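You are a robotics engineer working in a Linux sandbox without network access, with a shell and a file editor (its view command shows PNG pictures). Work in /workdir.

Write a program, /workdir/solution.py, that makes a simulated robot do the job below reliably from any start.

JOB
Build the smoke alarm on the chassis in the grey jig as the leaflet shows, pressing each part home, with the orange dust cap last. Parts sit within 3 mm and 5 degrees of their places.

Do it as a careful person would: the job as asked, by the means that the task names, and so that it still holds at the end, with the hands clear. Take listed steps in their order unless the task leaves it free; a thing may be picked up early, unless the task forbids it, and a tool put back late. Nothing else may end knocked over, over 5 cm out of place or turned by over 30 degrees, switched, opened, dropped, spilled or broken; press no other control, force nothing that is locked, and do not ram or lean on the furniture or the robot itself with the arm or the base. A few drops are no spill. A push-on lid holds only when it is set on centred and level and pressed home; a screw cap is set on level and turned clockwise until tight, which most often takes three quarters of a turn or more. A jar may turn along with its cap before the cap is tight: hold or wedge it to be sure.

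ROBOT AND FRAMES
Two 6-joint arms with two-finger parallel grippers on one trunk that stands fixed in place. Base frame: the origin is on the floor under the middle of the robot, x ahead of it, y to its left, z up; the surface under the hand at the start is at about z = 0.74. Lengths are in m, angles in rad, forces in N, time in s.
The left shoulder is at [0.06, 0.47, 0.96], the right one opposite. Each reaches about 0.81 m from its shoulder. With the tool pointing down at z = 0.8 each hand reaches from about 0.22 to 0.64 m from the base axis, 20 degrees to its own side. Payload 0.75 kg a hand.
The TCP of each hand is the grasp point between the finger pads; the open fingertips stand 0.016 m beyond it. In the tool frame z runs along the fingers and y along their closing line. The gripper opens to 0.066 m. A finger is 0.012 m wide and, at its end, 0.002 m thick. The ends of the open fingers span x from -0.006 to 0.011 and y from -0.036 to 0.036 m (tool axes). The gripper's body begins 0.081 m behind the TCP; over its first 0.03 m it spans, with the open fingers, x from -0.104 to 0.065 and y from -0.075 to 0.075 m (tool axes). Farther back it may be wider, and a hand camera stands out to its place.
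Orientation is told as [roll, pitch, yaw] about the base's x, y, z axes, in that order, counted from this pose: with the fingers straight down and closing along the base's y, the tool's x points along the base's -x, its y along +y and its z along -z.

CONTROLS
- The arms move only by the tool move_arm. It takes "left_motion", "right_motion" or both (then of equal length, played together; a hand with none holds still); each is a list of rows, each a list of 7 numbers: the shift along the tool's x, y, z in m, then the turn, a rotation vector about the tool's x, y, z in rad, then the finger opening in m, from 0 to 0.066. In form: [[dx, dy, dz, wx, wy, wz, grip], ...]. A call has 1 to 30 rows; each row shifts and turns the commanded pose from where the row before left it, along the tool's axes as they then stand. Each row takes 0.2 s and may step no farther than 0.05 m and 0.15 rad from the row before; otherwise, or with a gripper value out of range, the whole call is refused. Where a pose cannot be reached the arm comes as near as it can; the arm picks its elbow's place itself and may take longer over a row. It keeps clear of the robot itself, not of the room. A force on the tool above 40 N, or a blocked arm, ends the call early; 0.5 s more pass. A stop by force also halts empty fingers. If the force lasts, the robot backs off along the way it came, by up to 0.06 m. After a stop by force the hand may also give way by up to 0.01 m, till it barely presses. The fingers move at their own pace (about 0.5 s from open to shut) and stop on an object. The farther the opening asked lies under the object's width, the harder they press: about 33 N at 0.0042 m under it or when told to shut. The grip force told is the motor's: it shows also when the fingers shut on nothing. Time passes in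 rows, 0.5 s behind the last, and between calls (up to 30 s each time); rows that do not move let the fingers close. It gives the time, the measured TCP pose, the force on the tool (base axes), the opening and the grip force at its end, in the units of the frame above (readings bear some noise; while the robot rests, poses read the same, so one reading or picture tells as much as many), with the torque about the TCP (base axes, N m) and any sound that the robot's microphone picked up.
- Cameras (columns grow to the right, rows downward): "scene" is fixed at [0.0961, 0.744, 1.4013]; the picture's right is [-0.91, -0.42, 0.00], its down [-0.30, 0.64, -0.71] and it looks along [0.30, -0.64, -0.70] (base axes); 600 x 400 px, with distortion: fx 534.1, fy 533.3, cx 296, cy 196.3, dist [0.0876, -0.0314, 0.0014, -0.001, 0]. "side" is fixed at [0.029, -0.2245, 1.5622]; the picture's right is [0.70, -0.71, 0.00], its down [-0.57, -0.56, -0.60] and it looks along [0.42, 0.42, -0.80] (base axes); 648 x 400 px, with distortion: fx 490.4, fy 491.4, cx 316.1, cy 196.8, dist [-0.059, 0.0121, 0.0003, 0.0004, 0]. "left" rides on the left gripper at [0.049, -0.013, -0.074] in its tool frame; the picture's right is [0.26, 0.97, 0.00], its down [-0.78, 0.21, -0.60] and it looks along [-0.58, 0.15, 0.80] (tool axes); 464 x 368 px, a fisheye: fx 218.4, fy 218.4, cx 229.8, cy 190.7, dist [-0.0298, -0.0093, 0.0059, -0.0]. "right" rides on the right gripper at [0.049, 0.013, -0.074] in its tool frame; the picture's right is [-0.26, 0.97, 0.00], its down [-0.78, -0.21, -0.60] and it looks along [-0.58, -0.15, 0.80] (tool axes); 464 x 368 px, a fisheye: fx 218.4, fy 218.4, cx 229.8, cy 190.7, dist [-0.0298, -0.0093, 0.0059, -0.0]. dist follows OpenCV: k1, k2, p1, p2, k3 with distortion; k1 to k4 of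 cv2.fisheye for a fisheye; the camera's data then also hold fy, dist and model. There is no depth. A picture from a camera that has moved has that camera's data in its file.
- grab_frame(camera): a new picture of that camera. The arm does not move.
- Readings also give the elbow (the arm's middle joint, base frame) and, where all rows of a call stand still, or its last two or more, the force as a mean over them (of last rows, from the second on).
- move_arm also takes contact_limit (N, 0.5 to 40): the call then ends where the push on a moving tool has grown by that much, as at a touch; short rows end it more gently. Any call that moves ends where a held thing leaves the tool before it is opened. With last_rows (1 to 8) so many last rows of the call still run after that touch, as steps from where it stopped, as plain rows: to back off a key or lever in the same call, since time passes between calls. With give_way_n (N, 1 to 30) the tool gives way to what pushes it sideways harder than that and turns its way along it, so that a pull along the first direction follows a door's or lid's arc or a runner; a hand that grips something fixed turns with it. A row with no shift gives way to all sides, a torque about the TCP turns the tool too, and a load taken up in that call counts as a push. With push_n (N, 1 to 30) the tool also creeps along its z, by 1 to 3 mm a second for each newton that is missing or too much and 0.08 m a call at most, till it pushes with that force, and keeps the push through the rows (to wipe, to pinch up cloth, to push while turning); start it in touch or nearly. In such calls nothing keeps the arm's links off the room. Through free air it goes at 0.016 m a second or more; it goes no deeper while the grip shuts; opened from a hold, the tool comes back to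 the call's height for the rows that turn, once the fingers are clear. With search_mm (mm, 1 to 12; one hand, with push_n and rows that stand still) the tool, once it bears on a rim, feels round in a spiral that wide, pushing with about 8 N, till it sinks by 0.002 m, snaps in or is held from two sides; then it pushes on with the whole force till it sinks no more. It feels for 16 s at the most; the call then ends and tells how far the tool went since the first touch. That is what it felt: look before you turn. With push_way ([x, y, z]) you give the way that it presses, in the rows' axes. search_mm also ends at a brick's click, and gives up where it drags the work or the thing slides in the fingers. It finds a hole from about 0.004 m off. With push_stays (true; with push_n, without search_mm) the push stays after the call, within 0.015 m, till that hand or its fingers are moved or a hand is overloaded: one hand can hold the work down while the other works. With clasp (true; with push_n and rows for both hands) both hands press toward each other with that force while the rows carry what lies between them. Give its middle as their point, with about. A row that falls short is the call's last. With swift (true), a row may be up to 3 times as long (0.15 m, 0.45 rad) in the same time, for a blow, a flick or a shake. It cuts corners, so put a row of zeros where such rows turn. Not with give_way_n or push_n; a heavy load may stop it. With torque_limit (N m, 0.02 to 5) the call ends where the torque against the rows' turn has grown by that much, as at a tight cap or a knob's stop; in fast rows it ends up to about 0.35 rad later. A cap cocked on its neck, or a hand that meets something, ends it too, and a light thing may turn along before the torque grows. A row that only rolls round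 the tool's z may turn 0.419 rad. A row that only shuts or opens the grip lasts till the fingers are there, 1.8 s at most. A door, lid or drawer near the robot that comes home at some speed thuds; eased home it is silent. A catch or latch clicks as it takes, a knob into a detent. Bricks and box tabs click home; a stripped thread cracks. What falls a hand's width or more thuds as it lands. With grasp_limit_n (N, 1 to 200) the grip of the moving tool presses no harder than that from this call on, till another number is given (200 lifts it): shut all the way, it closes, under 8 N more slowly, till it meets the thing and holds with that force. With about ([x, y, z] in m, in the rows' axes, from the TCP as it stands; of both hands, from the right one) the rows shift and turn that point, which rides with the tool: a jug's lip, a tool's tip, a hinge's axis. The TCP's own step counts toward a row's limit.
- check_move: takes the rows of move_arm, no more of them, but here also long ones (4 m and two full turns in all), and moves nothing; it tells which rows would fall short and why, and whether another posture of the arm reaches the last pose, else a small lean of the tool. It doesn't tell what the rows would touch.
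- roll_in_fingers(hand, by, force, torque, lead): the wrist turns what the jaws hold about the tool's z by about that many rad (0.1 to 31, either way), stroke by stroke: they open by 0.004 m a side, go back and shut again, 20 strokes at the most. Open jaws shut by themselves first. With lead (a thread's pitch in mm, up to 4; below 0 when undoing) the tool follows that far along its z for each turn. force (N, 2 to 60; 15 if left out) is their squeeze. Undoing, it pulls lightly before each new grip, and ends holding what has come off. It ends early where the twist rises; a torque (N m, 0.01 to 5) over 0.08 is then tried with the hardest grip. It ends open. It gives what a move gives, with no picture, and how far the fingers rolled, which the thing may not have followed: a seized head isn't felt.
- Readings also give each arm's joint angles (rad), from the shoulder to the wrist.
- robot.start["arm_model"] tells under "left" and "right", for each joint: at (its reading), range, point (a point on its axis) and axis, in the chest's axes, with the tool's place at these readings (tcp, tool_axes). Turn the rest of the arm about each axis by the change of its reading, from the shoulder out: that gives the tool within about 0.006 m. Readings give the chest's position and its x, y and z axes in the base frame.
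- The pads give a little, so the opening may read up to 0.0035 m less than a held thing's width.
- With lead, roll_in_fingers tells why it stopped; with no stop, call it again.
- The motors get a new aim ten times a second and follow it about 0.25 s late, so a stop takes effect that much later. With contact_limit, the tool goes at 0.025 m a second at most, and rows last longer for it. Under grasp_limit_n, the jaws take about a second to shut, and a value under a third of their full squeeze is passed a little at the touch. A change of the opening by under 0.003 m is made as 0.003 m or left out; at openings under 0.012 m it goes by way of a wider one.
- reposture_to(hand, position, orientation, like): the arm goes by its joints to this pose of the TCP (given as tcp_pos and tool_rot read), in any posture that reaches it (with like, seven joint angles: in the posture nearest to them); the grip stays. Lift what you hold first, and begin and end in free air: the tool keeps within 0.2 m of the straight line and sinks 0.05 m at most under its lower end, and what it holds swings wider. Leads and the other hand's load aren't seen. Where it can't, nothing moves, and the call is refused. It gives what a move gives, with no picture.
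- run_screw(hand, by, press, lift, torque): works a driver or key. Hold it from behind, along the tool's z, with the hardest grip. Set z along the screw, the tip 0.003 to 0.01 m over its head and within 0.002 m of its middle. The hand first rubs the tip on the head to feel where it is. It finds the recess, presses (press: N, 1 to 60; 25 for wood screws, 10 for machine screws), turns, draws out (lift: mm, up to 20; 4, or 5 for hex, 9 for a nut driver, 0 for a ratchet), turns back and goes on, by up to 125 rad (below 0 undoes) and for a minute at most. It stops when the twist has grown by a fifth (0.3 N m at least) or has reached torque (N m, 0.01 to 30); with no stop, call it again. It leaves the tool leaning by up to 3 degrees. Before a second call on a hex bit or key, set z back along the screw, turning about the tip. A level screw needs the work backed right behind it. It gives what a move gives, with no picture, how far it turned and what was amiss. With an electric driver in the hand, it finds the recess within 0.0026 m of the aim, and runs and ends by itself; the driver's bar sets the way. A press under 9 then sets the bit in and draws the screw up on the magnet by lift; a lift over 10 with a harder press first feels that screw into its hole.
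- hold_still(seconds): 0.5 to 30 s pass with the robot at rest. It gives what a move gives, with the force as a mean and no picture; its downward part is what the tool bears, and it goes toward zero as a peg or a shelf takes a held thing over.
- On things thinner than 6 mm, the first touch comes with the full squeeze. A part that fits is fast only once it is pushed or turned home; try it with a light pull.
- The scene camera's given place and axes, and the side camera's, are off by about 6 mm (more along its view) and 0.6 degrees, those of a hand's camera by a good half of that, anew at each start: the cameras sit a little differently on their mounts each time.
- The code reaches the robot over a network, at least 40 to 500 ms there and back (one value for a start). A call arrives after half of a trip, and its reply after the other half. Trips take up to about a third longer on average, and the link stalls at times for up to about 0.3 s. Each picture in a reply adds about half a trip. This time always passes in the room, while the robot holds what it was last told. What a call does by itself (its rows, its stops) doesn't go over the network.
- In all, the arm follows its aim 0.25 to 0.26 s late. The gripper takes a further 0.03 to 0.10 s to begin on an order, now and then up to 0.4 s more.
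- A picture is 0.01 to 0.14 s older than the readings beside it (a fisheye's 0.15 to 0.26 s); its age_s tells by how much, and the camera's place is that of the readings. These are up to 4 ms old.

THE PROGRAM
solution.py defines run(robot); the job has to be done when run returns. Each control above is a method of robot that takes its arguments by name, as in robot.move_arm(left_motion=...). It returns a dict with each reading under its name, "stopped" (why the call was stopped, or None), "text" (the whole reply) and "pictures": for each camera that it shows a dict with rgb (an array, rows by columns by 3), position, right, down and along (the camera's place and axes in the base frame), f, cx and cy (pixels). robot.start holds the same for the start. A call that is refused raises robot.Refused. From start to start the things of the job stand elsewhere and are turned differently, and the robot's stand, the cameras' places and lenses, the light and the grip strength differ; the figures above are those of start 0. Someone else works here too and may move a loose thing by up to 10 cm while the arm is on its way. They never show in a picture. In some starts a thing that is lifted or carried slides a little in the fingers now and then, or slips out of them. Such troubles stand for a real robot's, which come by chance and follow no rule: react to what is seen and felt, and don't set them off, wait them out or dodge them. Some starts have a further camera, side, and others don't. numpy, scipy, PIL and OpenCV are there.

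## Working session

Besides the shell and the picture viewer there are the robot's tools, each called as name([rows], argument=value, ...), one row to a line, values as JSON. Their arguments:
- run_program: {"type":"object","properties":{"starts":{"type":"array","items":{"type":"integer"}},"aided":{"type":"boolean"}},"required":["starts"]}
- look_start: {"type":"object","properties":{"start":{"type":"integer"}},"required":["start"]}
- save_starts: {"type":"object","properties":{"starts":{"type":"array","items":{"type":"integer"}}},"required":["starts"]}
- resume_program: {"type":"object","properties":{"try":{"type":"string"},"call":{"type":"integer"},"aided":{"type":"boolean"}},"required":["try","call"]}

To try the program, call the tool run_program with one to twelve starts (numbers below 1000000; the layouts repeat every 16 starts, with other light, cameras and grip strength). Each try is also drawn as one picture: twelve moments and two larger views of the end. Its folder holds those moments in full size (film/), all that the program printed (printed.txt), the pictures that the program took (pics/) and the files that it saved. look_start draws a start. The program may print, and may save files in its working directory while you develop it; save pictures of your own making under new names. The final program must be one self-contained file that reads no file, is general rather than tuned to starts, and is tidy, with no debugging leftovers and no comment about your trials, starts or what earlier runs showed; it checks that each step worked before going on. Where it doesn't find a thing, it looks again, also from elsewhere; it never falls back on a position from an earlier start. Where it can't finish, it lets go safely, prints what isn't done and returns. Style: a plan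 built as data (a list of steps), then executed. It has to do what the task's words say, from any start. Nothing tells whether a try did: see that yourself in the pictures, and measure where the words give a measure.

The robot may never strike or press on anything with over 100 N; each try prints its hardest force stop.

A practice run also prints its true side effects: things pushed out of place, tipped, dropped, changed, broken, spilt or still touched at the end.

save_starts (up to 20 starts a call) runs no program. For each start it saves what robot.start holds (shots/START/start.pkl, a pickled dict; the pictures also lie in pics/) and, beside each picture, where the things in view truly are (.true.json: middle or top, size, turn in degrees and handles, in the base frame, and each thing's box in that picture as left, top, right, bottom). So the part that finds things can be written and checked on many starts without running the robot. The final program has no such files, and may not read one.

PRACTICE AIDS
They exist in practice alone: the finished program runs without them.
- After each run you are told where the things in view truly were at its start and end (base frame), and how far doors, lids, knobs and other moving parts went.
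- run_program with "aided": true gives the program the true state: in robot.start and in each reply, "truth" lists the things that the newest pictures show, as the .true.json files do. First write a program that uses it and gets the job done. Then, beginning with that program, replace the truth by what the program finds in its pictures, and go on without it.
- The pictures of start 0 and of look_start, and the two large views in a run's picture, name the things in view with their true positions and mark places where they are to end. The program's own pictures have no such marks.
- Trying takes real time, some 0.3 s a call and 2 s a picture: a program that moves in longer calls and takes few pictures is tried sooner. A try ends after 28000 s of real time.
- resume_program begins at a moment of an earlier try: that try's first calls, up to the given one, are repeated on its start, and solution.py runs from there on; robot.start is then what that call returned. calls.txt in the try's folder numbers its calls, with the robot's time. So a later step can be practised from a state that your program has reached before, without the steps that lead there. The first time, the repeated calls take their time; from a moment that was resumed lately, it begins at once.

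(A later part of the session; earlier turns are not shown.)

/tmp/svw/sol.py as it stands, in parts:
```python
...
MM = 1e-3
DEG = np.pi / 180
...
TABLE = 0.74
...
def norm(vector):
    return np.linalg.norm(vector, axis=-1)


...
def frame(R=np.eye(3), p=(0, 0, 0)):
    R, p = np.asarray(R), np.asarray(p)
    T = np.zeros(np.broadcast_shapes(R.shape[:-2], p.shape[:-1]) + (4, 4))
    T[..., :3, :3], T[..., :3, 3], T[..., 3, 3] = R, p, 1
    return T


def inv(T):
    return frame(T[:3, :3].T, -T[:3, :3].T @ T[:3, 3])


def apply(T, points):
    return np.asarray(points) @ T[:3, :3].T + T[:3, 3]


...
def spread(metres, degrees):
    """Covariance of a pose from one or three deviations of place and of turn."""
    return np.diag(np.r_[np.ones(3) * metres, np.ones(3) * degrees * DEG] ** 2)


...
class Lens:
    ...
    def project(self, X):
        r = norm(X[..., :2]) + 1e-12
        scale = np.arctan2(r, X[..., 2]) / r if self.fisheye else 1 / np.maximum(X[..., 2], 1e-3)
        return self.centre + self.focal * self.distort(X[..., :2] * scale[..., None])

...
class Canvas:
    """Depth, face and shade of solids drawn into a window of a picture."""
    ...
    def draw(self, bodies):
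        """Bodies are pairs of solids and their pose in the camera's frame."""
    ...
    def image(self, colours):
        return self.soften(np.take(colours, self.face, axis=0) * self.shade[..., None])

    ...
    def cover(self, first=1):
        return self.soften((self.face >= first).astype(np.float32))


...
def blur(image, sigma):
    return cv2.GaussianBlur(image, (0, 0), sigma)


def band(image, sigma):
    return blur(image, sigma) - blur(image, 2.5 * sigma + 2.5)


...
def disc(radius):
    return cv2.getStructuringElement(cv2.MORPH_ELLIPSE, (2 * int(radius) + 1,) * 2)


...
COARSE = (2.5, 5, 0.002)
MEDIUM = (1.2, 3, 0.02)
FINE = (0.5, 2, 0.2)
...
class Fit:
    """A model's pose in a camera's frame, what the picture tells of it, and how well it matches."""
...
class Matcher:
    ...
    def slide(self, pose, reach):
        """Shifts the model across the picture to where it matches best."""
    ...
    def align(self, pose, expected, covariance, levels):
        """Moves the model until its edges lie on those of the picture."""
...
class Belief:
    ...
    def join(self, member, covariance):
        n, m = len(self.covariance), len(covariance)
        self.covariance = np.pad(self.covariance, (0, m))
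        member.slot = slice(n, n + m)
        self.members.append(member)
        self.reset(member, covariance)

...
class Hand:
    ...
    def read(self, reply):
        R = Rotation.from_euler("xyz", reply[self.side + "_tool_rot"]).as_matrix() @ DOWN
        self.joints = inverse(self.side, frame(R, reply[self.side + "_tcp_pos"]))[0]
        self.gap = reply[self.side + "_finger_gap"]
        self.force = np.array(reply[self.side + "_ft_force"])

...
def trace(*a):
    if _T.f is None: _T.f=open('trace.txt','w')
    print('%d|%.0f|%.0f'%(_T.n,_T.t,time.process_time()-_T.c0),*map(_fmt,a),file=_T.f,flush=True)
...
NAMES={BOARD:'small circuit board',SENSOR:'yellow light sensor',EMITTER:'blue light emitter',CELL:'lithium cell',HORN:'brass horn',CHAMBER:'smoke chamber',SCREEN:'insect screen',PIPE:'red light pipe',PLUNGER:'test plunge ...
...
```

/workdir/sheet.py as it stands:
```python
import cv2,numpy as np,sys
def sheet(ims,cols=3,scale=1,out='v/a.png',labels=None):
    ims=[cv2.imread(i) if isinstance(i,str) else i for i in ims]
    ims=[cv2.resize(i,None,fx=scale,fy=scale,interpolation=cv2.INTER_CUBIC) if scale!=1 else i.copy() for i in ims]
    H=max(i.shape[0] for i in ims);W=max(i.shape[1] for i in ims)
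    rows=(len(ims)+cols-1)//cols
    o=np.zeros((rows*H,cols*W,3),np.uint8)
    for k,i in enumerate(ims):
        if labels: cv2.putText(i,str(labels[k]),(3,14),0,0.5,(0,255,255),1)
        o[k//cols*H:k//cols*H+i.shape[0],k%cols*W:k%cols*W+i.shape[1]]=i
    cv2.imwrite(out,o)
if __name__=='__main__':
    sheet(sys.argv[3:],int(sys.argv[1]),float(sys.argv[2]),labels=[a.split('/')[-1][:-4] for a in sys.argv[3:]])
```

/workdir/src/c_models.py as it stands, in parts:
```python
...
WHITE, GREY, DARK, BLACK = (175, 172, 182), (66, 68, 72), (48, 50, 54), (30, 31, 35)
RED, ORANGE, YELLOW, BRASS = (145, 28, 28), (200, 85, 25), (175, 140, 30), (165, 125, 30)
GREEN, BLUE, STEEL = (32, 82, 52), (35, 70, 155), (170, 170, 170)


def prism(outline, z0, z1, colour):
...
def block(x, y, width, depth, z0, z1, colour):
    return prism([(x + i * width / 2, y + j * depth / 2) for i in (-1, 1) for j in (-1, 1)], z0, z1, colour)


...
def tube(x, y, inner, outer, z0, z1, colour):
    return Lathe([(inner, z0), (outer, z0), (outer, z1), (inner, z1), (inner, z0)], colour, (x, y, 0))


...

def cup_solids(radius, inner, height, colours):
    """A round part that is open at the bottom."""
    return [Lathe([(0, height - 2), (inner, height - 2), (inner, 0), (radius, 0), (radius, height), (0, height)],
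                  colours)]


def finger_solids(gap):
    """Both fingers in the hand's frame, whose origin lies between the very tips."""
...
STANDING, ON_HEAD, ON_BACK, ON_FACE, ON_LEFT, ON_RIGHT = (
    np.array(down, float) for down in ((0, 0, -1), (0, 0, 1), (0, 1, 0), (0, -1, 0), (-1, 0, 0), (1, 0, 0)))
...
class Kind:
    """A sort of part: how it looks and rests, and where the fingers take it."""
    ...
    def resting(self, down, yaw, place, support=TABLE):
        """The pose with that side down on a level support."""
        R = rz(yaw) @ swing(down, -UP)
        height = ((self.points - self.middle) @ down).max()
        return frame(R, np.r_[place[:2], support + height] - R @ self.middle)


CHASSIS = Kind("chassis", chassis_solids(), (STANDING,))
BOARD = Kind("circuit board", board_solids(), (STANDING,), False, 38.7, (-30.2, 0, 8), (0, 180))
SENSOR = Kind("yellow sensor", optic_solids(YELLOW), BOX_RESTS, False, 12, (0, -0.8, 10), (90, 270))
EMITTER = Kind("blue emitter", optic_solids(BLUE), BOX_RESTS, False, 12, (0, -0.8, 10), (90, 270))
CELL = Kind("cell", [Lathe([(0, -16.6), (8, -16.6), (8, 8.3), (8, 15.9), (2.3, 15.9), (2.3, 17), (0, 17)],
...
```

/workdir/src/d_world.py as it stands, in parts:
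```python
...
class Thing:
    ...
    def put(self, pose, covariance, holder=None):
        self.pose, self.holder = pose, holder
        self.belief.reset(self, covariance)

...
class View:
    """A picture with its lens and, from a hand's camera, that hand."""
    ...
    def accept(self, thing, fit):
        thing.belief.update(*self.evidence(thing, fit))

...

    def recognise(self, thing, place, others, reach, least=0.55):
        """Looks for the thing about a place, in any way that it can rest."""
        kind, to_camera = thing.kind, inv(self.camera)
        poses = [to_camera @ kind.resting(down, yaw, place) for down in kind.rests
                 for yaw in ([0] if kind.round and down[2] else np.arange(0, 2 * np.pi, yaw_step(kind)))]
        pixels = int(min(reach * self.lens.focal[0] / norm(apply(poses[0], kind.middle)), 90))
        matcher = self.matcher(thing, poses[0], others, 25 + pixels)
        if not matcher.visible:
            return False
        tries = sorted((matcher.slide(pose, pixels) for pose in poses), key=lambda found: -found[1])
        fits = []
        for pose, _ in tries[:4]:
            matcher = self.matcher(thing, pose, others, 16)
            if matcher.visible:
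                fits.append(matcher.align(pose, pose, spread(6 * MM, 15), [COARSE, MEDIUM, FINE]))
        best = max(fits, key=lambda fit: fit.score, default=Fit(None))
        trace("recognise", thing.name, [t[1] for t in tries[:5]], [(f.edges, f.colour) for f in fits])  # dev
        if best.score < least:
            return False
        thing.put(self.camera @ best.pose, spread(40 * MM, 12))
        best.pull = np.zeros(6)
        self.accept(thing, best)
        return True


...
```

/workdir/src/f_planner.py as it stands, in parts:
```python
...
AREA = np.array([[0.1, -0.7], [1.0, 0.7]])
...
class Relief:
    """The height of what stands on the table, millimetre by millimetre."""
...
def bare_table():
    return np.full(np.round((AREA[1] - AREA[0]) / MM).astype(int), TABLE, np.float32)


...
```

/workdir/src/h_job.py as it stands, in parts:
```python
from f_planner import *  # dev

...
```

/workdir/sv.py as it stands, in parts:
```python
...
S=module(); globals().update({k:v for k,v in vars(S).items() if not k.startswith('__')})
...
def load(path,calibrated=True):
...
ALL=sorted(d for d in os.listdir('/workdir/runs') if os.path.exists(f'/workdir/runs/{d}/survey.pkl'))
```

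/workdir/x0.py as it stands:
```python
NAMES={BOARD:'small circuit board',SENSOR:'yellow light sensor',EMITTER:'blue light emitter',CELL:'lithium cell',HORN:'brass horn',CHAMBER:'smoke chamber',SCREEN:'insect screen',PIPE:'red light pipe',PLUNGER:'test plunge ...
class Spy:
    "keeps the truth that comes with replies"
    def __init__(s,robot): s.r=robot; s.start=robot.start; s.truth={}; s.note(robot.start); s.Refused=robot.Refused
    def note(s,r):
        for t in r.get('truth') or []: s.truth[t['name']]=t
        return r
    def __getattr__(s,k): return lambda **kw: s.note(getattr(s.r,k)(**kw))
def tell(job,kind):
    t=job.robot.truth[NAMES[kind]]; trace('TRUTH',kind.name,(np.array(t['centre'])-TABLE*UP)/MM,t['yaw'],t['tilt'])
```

View /workdir/v/a.png

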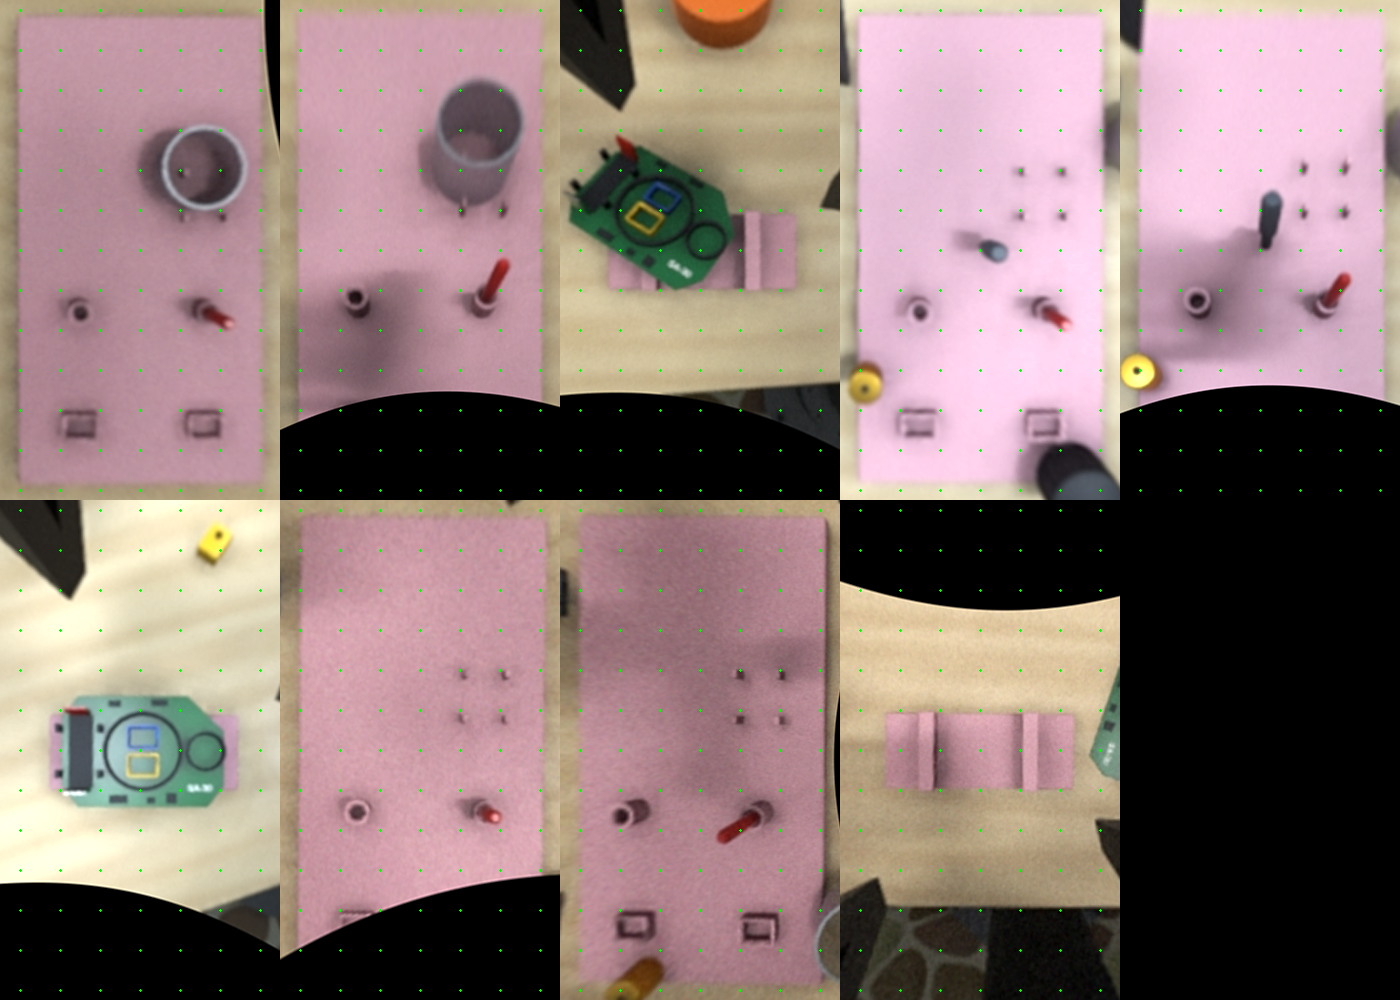

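```bash
cd /workdir && python - <<'E'
def sub(f,a,b,n=1):
    s=open(f).read(); assert a in s,(f,a); open(f,'w').write(s.replace(a,b,n))
sub('src/c_models.py','GREEN, BLUE, STEEL = (32, 82, 52), (35, 70, 155), (170, 170, 170)\n','GREEN, BLUE, STEEL = (32, 82, 52), (35, 70, 155), (170, 170, 170)\nWOOD, PINK = (165, 148, 108), (170, 122, 140)\n')
sub('src/c_models.py','''def cup_solids(''','''def holder_solids():
    solids = [block(0, 0, 124, 236, 0, 6, PINK)] + [block(x, y, 2.5, 3.5, 6, 15, PINK) for x in (21, 41) for y in (18, 39)]
    for x in (-31, 31):
        solids += [tube(x, -30.5, 3.5, 5.7, 6, 13.8, [PINK] * 3 + [DARK])]
        solids += [block(x + i * 7.7, -87, 2, 13.4, 6, 11, PINK) for i in (-1, 1)]
        solids += [block(x, -87 + i * 5.7, 17.4, 2, 6, 11, PINK) for i in (-1, 1)]
    return solids


def cup_solids(''')
sub('src/c_models.py','''BOARD = Kind(''','''HOLDER = Kind("parts holder", holder_solids(), (STANDING,))
REST = Kind("board rest", [block(0, 0, 100, 40, 0, 4, PINK)] + [block(x, 0, 8, 40, 4, 14, PINK) for x in (-26, 26)],
            (STANDING,))
BOARD = Kind(''')
sub('src/c_models.py','''        return frame(R, np.r_[place[:2], support + height] - R @ self.middle)
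''','''        return frame(R, np.r_[place[:2], support + height] - R @ self.middle)

    def ways_to_rest(self, place, support=TABLE, coarse=1):
        yaws = np.arange(0, 360, coarse * (15 if self.radius > 0.04 else 30)) * DEG
        return [self.resting(down, yaw, place, support) for down in self.rests
                for yaw in (yaws[:1] if self.round and down[2] else yaws)]
''')
s=open('src/d_world.py').read()
s=s[:s.index('    def recognise(')]+'''    def recognise(self, thing, place, others, reach, support=TABLE):
        """The best fit of the thing about a place, in any way that it can rest."""
        poses = [inv(self.camera) @ pose for pose in thing.kind.ways_to_rest(place, support)]
        pixels = int(min(reach * self.lens.focal[0] / norm(apply(poses[0], thing.kind.middle)), 90))
        matcher = self.matcher(thing, poses[0], others, 25 + pixels)
        tries = [matcher.slide(pose, pixels) for pose in poses] if matcher.visible else []
        fits = [Fit(poses[0])]
        for pose, _ in sorted(tries, key=lambda found: -found[1])[:4]:
            matcher = self.matcher(thing, pose, others, 16)
            if matcher.visible:
                fits.append(matcher.align(pose, pose, spread(6 * MM, 15), [COARSE, MEDIUM, FINE]))
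        trace("  recognise", thing.name, [(f.edges, f.colour) for f in fits[1:]])  # dev
        return max(fits, key=lambda fit: fit.score)

    def adopt(self, thing, fit):
        """Takes a fit as all that is known of the thing."""
        thing.put(self.camera @ fit.pose, spread(40 * MM, 12))
        fit.pull = np.zeros(6)
        self.accept(thing, fit)
'''
open('src/d_world.py','w').write(s)
sub('src/h_job.py','from f_planner','from g_survey')
E
cat > src/g_survey.py <<'E'
from f_planner import *  # dev

# ---------------------------------------------------------------- the table from above

PITCH = 2 * MM
OVERHEAD = View({"rgb": np.zeros((160, 160, 3)), "f": 1 / PITCH, "cx": 79.5, "cy": 79.5, "position": (0, 0, TABLE + 1),
                 "right": (0, 1, 0), "down": (1, 0, 0), "along": (0, 0, -1)})


def tone(image):
    return np.log(image.astype(np.float32) + 25)


def square(side):
    return np.ones((int(side / PITCH) | 1,) * 2, np.uint8)


class Chart:
    """Pictures of the hands' cameras laid flat on the table and joined."""

    def __init__(self, views):
        axes = [np.arange(low, high, PITCH) + PITCH / 2 for low, high in AREA.T]
        self.grid = np.stack(np.meshgrid(*axes, TABLE + 8 * MM, indexing="ij"), -1)[:, :, 0]
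        self.views, self.weights = views, []
        self.bare = np.zeros(self.grid.shape[:2], bool)
        total, summed = np.full(self.bare.shape, 1e-6, np.float32), np.zeros(self.grid.shape, np.float32)
        for view in views:
            X = apply(inv(view.camera), self.grid)
            pixels = view.lens.project(X).astype(np.float32)
            fingers = Canvas(view, (0, 0, *view.lens.size), 1).draw([(finger_solids(view.gap), view.hand.fingers.pose)])
            shown = cv2.erode((view.lens.clear & (fingers.face == 0)).astype(np.uint8), disc(5), borderValue=0)
            fade = np.minimum(cv2.distanceTransform(shown, cv2.DIST_L2, 3) / 15, 1)
            layer = cv2.remap(tone(view.rgb), pixels, None, cv2.INTER_LINEAR)
            weight = cv2.remap(fade, pixels, None, cv2.INTER_LINEAR) * (0.3 / norm(X).astype(np.float32)) ** 10
            both = np.minimum(weight, total) > 0.01
            if both.any():
                layer -= np.median(layer[both] - summed[both] / total[both, None], 0)
            summed += layer * weight[..., None]
            total += weight
            self.weights.append(weight)
            self.bare |= cv2.remap(self.plain(view, shown), pixels, None, cv2.INTER_NEAREST) > 0
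        self.seen = total > 1e-3
        self.image = summed / total[..., None]
        self.image[~self.seen] = np.median(self.image[self.seen], 0)

    @staticmethod
    def plain(view, shown):
        """The wide, even stretches of a picture."""
        soft = blur(tone(view.rgb), 1.3)
        slope = norm(np.dstack([cv2.Sobel(soft, -1, 1, 0), cv2.Sobel(soft, -1, 0, 1)])) / 8
        even = cv2.erode(((slope < 0.035) & (view.rgb.max(-1) > 50)).astype(np.uint8), disc(1)) & shown
        _, labels, stats, _ = cv2.connectedComponentsWithStats(even, connectivity=4)
        return cv2.dilate(even & (stats[:, cv2.CC_STAT_AREA] > 3500)[labels], disc(2))

    def views_of(self, place):
        """The views that show the place, the best first."""
        cell = tuple(np.clip(((place[:2] - AREA[0]) / PITCH).astype(int), 0, np.array(self.bare.shape) - 1))
        order = np.argsort([-weight[cell] for weight in self.weights])
        return [self.views[i] for i in order if self.weights[i][cell] > 1e-3]

    def candidates(self, kind, count):
        """The places that look most like the kind from above, with how much they do."""
        sigma = max(0.9, kind.radius / PITCH / 14)
        picture = band(self.image, sigma)
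        half = int(kind.radius / PITCH + 2 * sigma + 2)
        window = (80 - half, 80 - half, 80 + half, 80 + half)
        disk = cv2.circle(np.zeros((2 * half,) * 2, np.float32), (half, half), half, 1, -1)
        picture = cv2.copyMakeBorder(picture, half, half - 1, half, half - 1, cv2.BORDER_CONSTANT)
        energy = cv2.matchTemplate((picture * picture).sum(-1), disk, cv2.TM_CCORR)
        best = np.zeros(self.bare.shape, np.float32)
        for pose in kind.ways_to_rest(np.zeros(2), coarse=1 if kind.radius > 0.04 else 2):
            canvas = Canvas(OVERHEAD, window, 2).draw([(kind.solids, inv(OVERHEAD.camera) @ pose)])
            for ground in (WOOD, PINK) if kind.radius < 0.04 else (WOOD,):
                model = canvas.image(np.array(canvas.colours, np.float32)) + (1 - canvas.cover())[..., None] * ground
                model = band(tone(model), sigma) * disk[..., None]
                match = 2 * cv2.matchTemplate(picture, model, cv2.TM_CCORR) / (energy + (model * model).sum())
                np.maximum(best, match, out=best)
        best *= self.seen
        places = []
        for _ in range(count):
            row, column = np.unravel_index(best.argmax(), best.shape)
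            places.append((float(best[row, column]), self.grid[row, column]))
            cv2.circle(best, (int(column), int(row)), max(int(kind.radius / PITCH), 10), 0, -1)
        return places

    def heights(self, known):
        """How high unknown things are taken to be: a hand's width, and rising away like the leaflet if they are wide."""
        modelled = cv2.dilate((Relief(bare_table(), known).fine[::2, ::2] > TABLE).astype(np.uint8), square(0.024)) > 0
        on_table = np.logical_or.accumulate(self.bare & (self.grid[..., 0] > 0.2))
        unknown = cv2.morphologyEx((on_table & ~self.bare & ~modelled).astype(np.uint8), cv2.MORPH_OPEN, square(0.026))
        wide = cv2.dilate(cv2.morphologyEx(unknown, cv2.MORPH_OPEN, square(0.15)), square(0.016))
        height = np.maximum(0.06 * unknown, np.minimum(1.4 * PITCH * np.cumsum(wide, 0) * wide, 0.27))
        return TABLE + np.kron(height, np.ones((2, 2))).astype(np.float32)
E
cat > t15.py <<'E'
from sv import *
from sheet import sheet
import time
ims=[]
for path in sys.argv[1:]:
    job,views,ex,D=load(path); t0=time.time(); ch=Chart(views); t1=time.time()
    im=np.clip((np.exp(ch.image-np.median(ch.image[ch.bare],0)+tone(np.array(WOOD)))-25)*1.2,0,255).astype(np.uint8)[:,:,::-1]
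    H=ch.heights([])[::2,::2]-TABLE
    o=cv2.applyColorMap((H/.27*255).astype(np.uint8),cv2.COLORMAP_JET); o[(~ch.bare)&(H==0)]=128
    ims+=[np.ascontiguousarray(im[::-1,::-1]),np.ascontiguousarray(o[::-1,::-1])]; print(path,t1-t0)
sheet(ims,2,1)
E
python t15.py 012_start25 012_start21 012_start16
```

```text
012_start25 0.910714864730835
012_start21 0.8789196014404297
012_start16 0.8502609729766846
```

View /workdir/v/a.png

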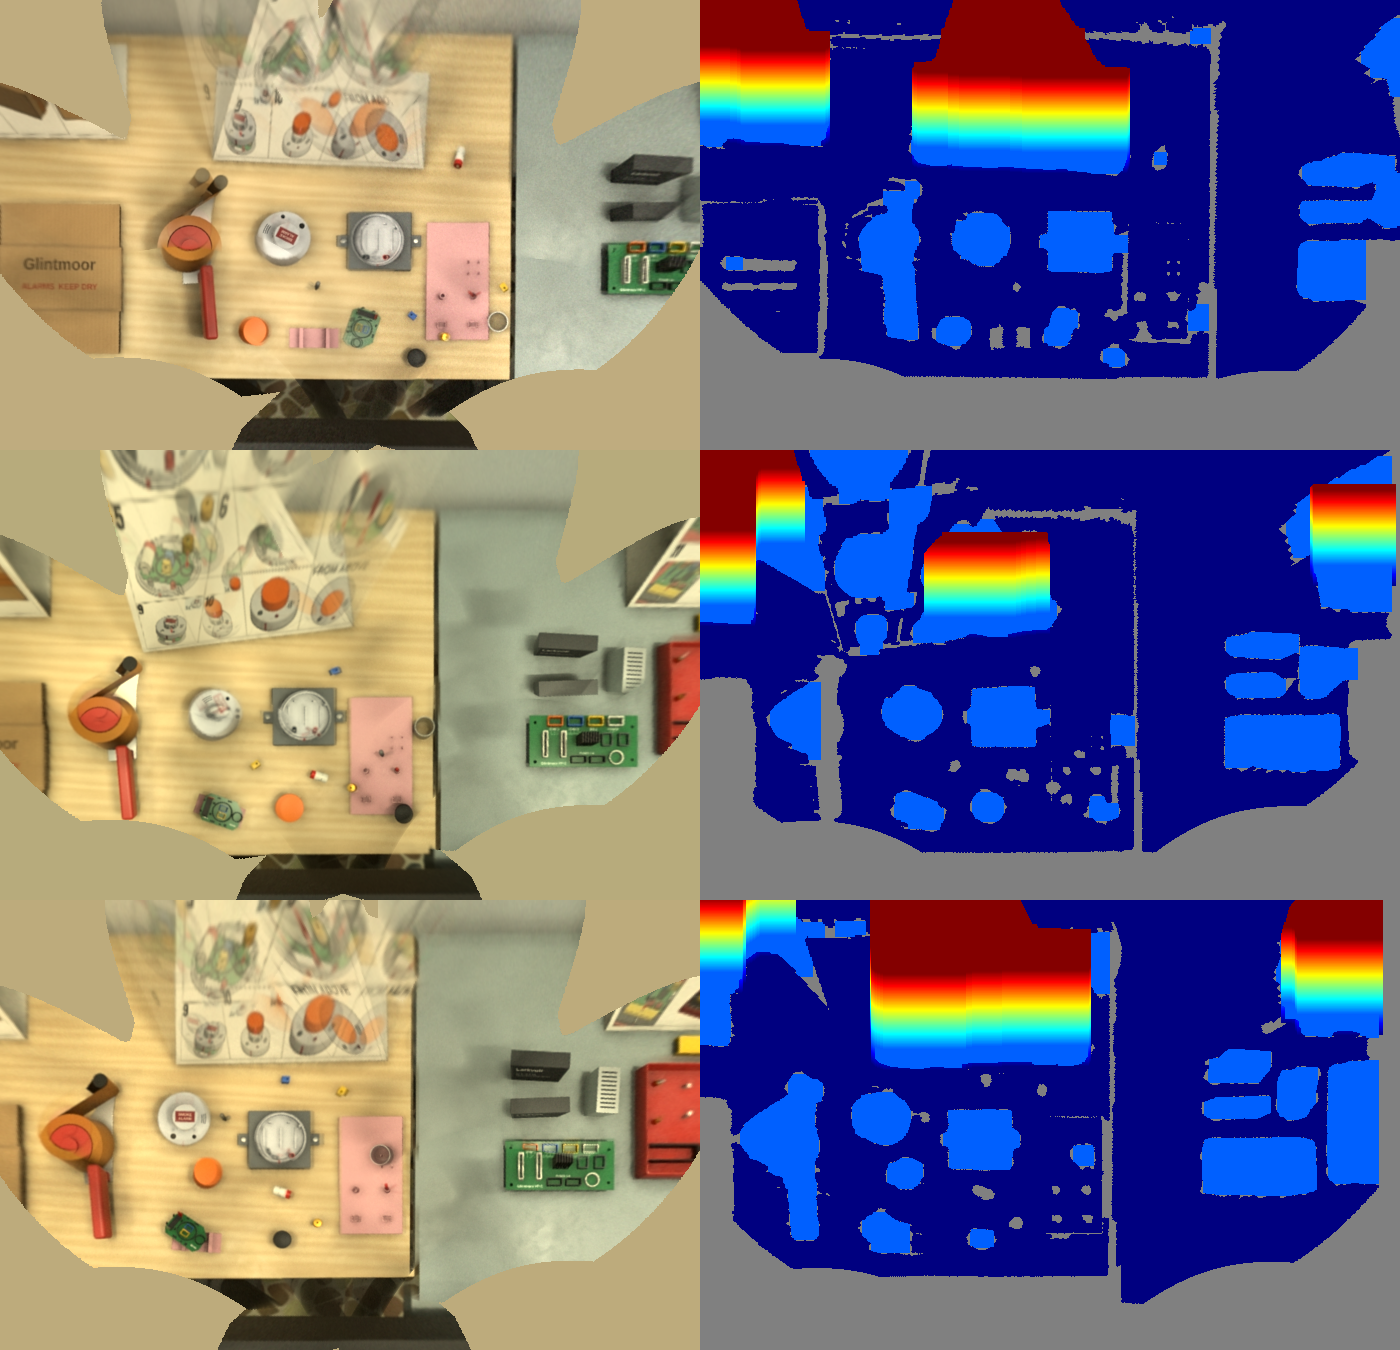

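```bash
cd /workdir && python - <<'E'
def sub(f,a,b,n=1):
    s=open(f).read(); assert a in s,(f,a); open(f,'w').write(s.replace(a,b,n))
sub('src/g_survey.py','''        even = cv2.erode(((slope < 0.035) & (view.rgb.max(-1) > 50)).astype(np.uint8), disc(1)) & shown
        _, labels, stats, _ = cv2.connectedComponentsWithStats(even, connectivity=4)
        return cv2.dilate(even & (stats[:, cv2.CC_STAT_AREA] > 3500)[labels], disc(2))
''','''        even = (slope < 0.03) & (view.rgb.max(-1) > 50) & (view.rgb.min(-1) < 235)
        even = cv2.erode(even.astype(np.uint8), disc(3)) & shown
        _, labels, stats, _ = cv2.connectedComponentsWithStats(even, connectivity=4)
        return cv2.dilate(even & (stats[:, cv2.CC_STAT_AREA] > 3000)[labels], disc(4))
''')
E
cat > t16.py <<'E'
from sv import *
from sheet import sheet
import time
NAMES[HOLDER]='pink parts holder'; NAMES[REST]='pink board rest'
ims=[]
for path in ALL:
    job,views,ex,D=load(path); t0=time.time(); ch=Chart(views)
    H=ch.heights([])[::2,::2]-TABLE
    o=cv2.applyColorMap((H/.27*255).astype(np.uint8),cv2.COLORMAP_JET); o[(~ch.bare)&(H==0)]=128; ims.append(np.ascontiguousarray(o[::-1,::-1]))
    off=D['base'][:3,3]-D['truth']['alarm chassis']['centre']; out=[]
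    for k,n in NAMES.items():
        C=ch.candidates(k,8); c=D['truth'][n]['centre']+off
        r=[i for i,(s,p) in enumerate(C) if norm((p-c)[:2])<0.02]
        out.append('%s %s'%(k.name.split()[-1][:4],'%d:%.2f/%.2f'%(r[0],C[r[0]][0],C[int(r[0]==0)][0]) if r else 'NONE'))
    print(path[-2:],' '.join(out),'%.0fs'%(time.time()-t0))
sheet(ims,3,0.6)
E
python t16.py
```

```text
16 boar 0:0.82/0.53 sens 4:0.63/0.78 emit 0:0.85/0.69 cell 1:0.70/0.75 horn 6:0.64/0.78 cham 0:0.83/0.61 scre 7:0.59/0.63 pipe NONE plun 5:0.73/0.79 cove 0:0.84/0.59 cap NONE chas 0:0.86/0.48 hold 0:0.13/0.09 rest NONE 20s
17 boar 0:0.72/0.58 sens 0:0.73/0.70 emit 0:0.82/0.71 cell 0:0.77/0.71 horn NONE cham 0:0.73/0.64 scre NONE pipe 5:0.63/0.79 plun 0:0.79/0.77 cove 0:0.55/0.52 cap NONE chas 0:0.74/0.42 hold NONE rest 5:0.14/0.21 17s
18 boar 0:0.83/0.53 sens 0:0.80/0.75 emit 0:0.85/0.70 cell 7:0.64/0.75 horn 0:0.82/0.82 cham 1:0.61/0.80 scre NONE pipe 0:0.75/0.66 plun 3:0.76/0.84 cove 0:0.63/0.49 cap 3:0.45/0.51 chas 0:0.78/0.41 hold NONE rest 7:0.19/0.26 17s
19 boar 0:0.91/0.53 sens 0:0.83/0.74 emit 0:0.88/0.66 cell NONE horn 1:0.78/0.85 cham 0:0.70/0.61 scre NONE pipe NONE plun 0:0.86/0.77 cove NONE cap NONE chas 0:0.85/0.43 hold 6:0.06/0.11 rest 0:0.21/0.20 18s
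20 boar 0:0.79/0.52 sens 0:0.75/0.69 emit 0:0.84/0.73 cell 2:0.76/0.77 horn 0:0.79/0.73 cham NONE scre 2:0.57/0.64 pipe NONE plun 2:0.78/0.80 cove 0:0.71/0.59 cap 3:0.47/0.50 chas 0:0.85/0.43 hold 0:0.13/0.11 rest NONE 17s
21 boar 1:0.56/0.58 sens 5:0.59/0.70 emit 0:0.77/0.69 cell 0:0.81/0.76 horn NONE cham 0:0.68/0.61 scre NONE pipe NONE plun 0:0.80/0.79 cove 4:0.46/0.53 cap 7:0.46/0.57 chas 0:0.86/0.45 hold 2:0.07/0.11 rest NONE 18s
24 boar 0:0.81/0.56 sens 0:0.73/0.64 emit 0:0.84/0.71 cell NONE horn NONE cham 0:0.70/0.59 scre NONE pipe NONE plun 1:0.78/0.86 cove 0:0.60/0.51 cap NONE chas 0:0.84/0.43 hold 0:0.10/0.08 rest 4:0.23/0.29 18s
25 boar 0:0.75/0.54 sens NONE emit 0:0.87/0.73 cell 0:0.78/0.77 horn NONE cham 0:0.67/0.60 scre NONE pipe NONE plun 0:0.76/0.75 cove 0:0.75/0.56 cap NONE chas 0:0.86/0.44 hold 0:0.11/0.09 rest 1:0.32/0.34 17s
```

View /workdir/v/a.png

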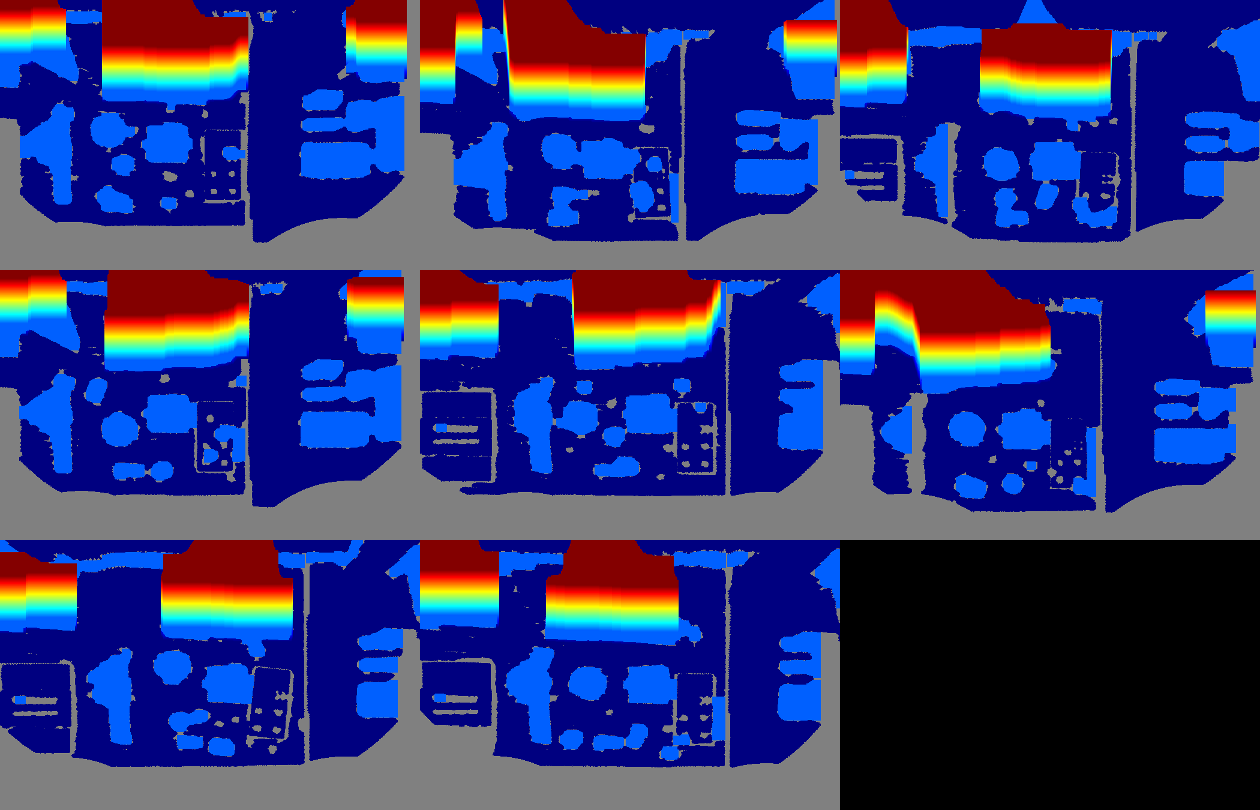

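```bash
cd /workdir && python - <<'E'
def sub(f,a,b,n=1):
    s=open(f).read(); assert a in s,(f,a); open(f,'w').write(s.replace(a,b,n))
sub('src/g_survey.py','''def square(side):''','''def hues(tones):
    """Tones with their common part, the brightness, played down."""
    return tones - LUM * tones.mean(-1, keepdims=True)


LUM = 0.75


def square(side):''')
sub('src/g_survey.py','picture = band(self.image, sigma)','picture = band(hues(self.image), sigma)')
sub('src/g_survey.py','band(tone(model), sigma)','band(hues(tone(model)), sigma)')
sub('src/g_survey.py','best *= self.seen','best *= self.seen & (self.heights([])[::2, ::2] < TABLE + 0.065) & (self.grid[..., 0] > 0.2)')
E
cat > t16.py <<'E'
from sv import *
import time
NAMES[HOLDER]='pink parts holder'; NAMES[REST]='pink board rest'
S.LUM=float(sys.argv[1])
for path in ALL:
    job,views,ex,D=load(path); t0=time.time(); ch=Chart(views)
    off=D['base'][:3,3]-D['truth']['alarm chassis']['centre']; out=[]
    for k,n in NAMES.items():
        C=ch.candidates(k,8); c=D['truth'][n]['centre']+off
        r=[i for i,(s,p) in enumerate(C) if norm((p-c)[:2])<0.02]
        out.append('%s %s'%(k.name.split()[-1][:3],'%d:%2d/%2d'%(r[0],100*C[r[0]][0],100*C[int(r[0]==0)][0]) if r else 'NONE   '))
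    print(path[-2:],' '.join(out))
E
python t16.py 0.7 > o1.txt & python t16.py 0.87 > o2.txt; wait; cat o1.txt o2.txt
```

```text
16 boa 0:80/39 sen 1:81/86 emi 0:89/50 cel 0:76/73 hor 0:87/80 cha 0:82/61 scr NONE    pip 2:65/70 plu 4:63/68 cov 0:87/45 cap 0:63/49 cha 0:89/35 hol 0:45/23 res NONE   
17 boa 0:72/29 sen 0:84/80 emi 0:84/53 cel 0:81/72 hor 1:79/83 cha 0:69/56 scr NONE    pip 0:76/73 plu 0:77/67 cov 0:61/38 cap 0:53/41 cha 0:79/33 hol 0:29/21 res 0:49/28
18 boa 0:76/34 sen 0:89/87 emi 0:90/56 cel 2:64/67 hor 1:86/90 cha 1:57/75 scr NONE    pip 1:54/61 plu 0:64/61 cov 0:66/39 cap 0:64/48 cha 0:82/32 hol 0:32/22 res 0:52/41
19 boa 0:86/33 sen 0:90/85 emi 0:90/53 cel 2:62/71 hor 1:85/90 cha 0:68/59 scr NONE    pip NONE    plu 0:81/66 cov 0:52/40 cap 0:65/50 cha 0:88/33 hol 0:34/20 res 0:68/36
20 boa 0:76/35 sen 0:88/85 emi 0:88/50 cel 0:74/70 hor 0:87/86 cha 4:48/56 scr NONE    pip 2:54/63 plu 1:67/68 cov 0:79/36 cap 0:61/43 cha 0:86/34 hol 0:49/23 res 0:43/39
21 boa 0:59/30 sen 1:76/83 emi 0:86/51 cel 0:83/77 hor 0:82/74 cha 0:68/55 scr NONE    pip 0:78/76 plu 0:79/64 cov 0:54/39 cap 0:68/42 cha 0:88/34 hol 0:37/20 res NONE   
24 boa 0:75/44 sen 0:82/82 emi 0:88/52 cel 0:67/61 hor 1:82/83 cha 0:69/56 scr NONE    pip NONE    plu 0:75/61 cov 0:67/39 cap 0:67/51 cha 0:87/35 hol 0:41/20 res 0:54/44
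25 boa 0:69/39 sen 1:76/81 emi 0:89/50 cel 0:81/60 hor 0:80/73 cha 0:70/54 scr NONE    pip 3:55/63 plu 0:71/60 cov 0:81/39 cap 0:54/47 cha 0:89/38 hol 0:42/22 res 0:73/45
16 boa 0:79/42 sen 1:85/91 emi 0:91/68 cel 0:80/75 hor 0:92/84 cha 0:82/66 scr NONE    pip 0:79/74 plu 5:56/64 cov 0:88/48 cap 0:68/51 cha 0:92/36 hol 0:62/32 res NONE   
17 boa 0:72/33 sen 0:87/86 emi 0:85/56 cel 0:83/76 hor 0:88/86 cha 1:61/64 scr NONE    pip 0:86/72 plu 0:75/64 cov 0:65/41 cap 0:59/41 cha 0:86/34 hol 0:45/29 res 0:59/40
18 boa 0:72/35 sen 0:92/89 emi 0:91/58 cel 2:65/66 hor 1:89/93 cha 1:51/69 scr NONE    pip 0:65/61 plu 0:69/57 cov 0:69/41 cap 0:67/54 cha 0:87/32 hol 0:51/27 res 0:59/43
19 boa 0:84/40 sen 0:92/89 emi 0:91/69 cel 1:67/68 hor 1:88/91 cha 1:65/67 scr NONE    pip NONE    plu 0:74/60 cov 0:56/43 cap 0:69/49 cha 0:92/34 hol 0:54/28 res 0:79/44
20 boa 0:75/35 sen 0:90/89 emi 0:88/51 cel 0:75/68 hor 0:89/89 cha 0:56/48 scr 0:61/60 pip 1:65/76 plu 0:62/61 cov 0:85/41 cap 0:65/49 cha 0:88/40 hol 0:64/28 res 0:54/43
21 boa 0:63/34 sen 1:78/90 emi 0:87/54 cel 0:85/79 hor 0:90/79 cha 0:70/61 scr NONE    pip 0:91/75 plu 0:80/63 cov 0:58/41 cap 0:72/42 cha 0:91/37 hol 0:57/28 res NONE   
24 boa 0:72/36 sen 1:85/90 emi 0:89/53 cel 0:81/72 hor 0:90/87 cha 0:68/53 scr 0:64/60 pip 3:53/76 plu 0:80/59 cov 0:70/41 cap 0:70/50 cha 0:91/37 hol 0:55/27 res 0:60/47
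25 boa 0:66/36 sen 1:85/88 emi 0:90/52 cel 0:83/60 hor 0:88/82 cha 0:76/46 scr 6:52/60 pip 1:66/78 plu 0:72/56 cov 0:85/41 cap 0:59/48 cha 0:93/40 hol 0:56/32 res 0:80/47
```

```bash
cd /workdir && cat > t17.py <<'E'
from sv import *
from sheet import sheet
ims=[]
for path in ALL:
    job,views,ex,D=load(path)
    off=D['base'][:3,3]-D['truth']['alarm chassis']['centre']; off[2]=0
    c=D['truth']['insect screen']['centre']+off
    ch=Chart(views)
    for v in [min(ex[:3],key=lambda v:norm(v.lens.project(apply(inv(v.camera),c))-(230,110)))]+ch.views_of(c)[:1]:
        u=v.lens.project(apply(inv(v.camera),c)); r=int(218*.036/norm(apply(inv(v.camera),c)))
        ims.append(cv2.resize(cv2.getRectSubPix(v.rgb,(2*r,2*r),tuple(u))[:,:,::-1],(200,200),interpolation=cv2.INTER_CUBIC))
    im=np.clip((np.exp(ch.image-np.median(ch.image[ch.bare],0)+tone(np.array(WOOD)))-25)*1.2,0,255).astype(np.uint8)[:,:,::-1]
    u=((c[:2]-AREA[0])/PITCH)[::-1]; ims.append(cv2.resize(cv2.getRectSubPix(np.ascontiguousarray(im),(36,36),tuple(u)),(200,200),interpolation=cv2.INTER_CUBIC))
sheet(ims,6,1)
E
python t17.py
```

```text
(no output)
```

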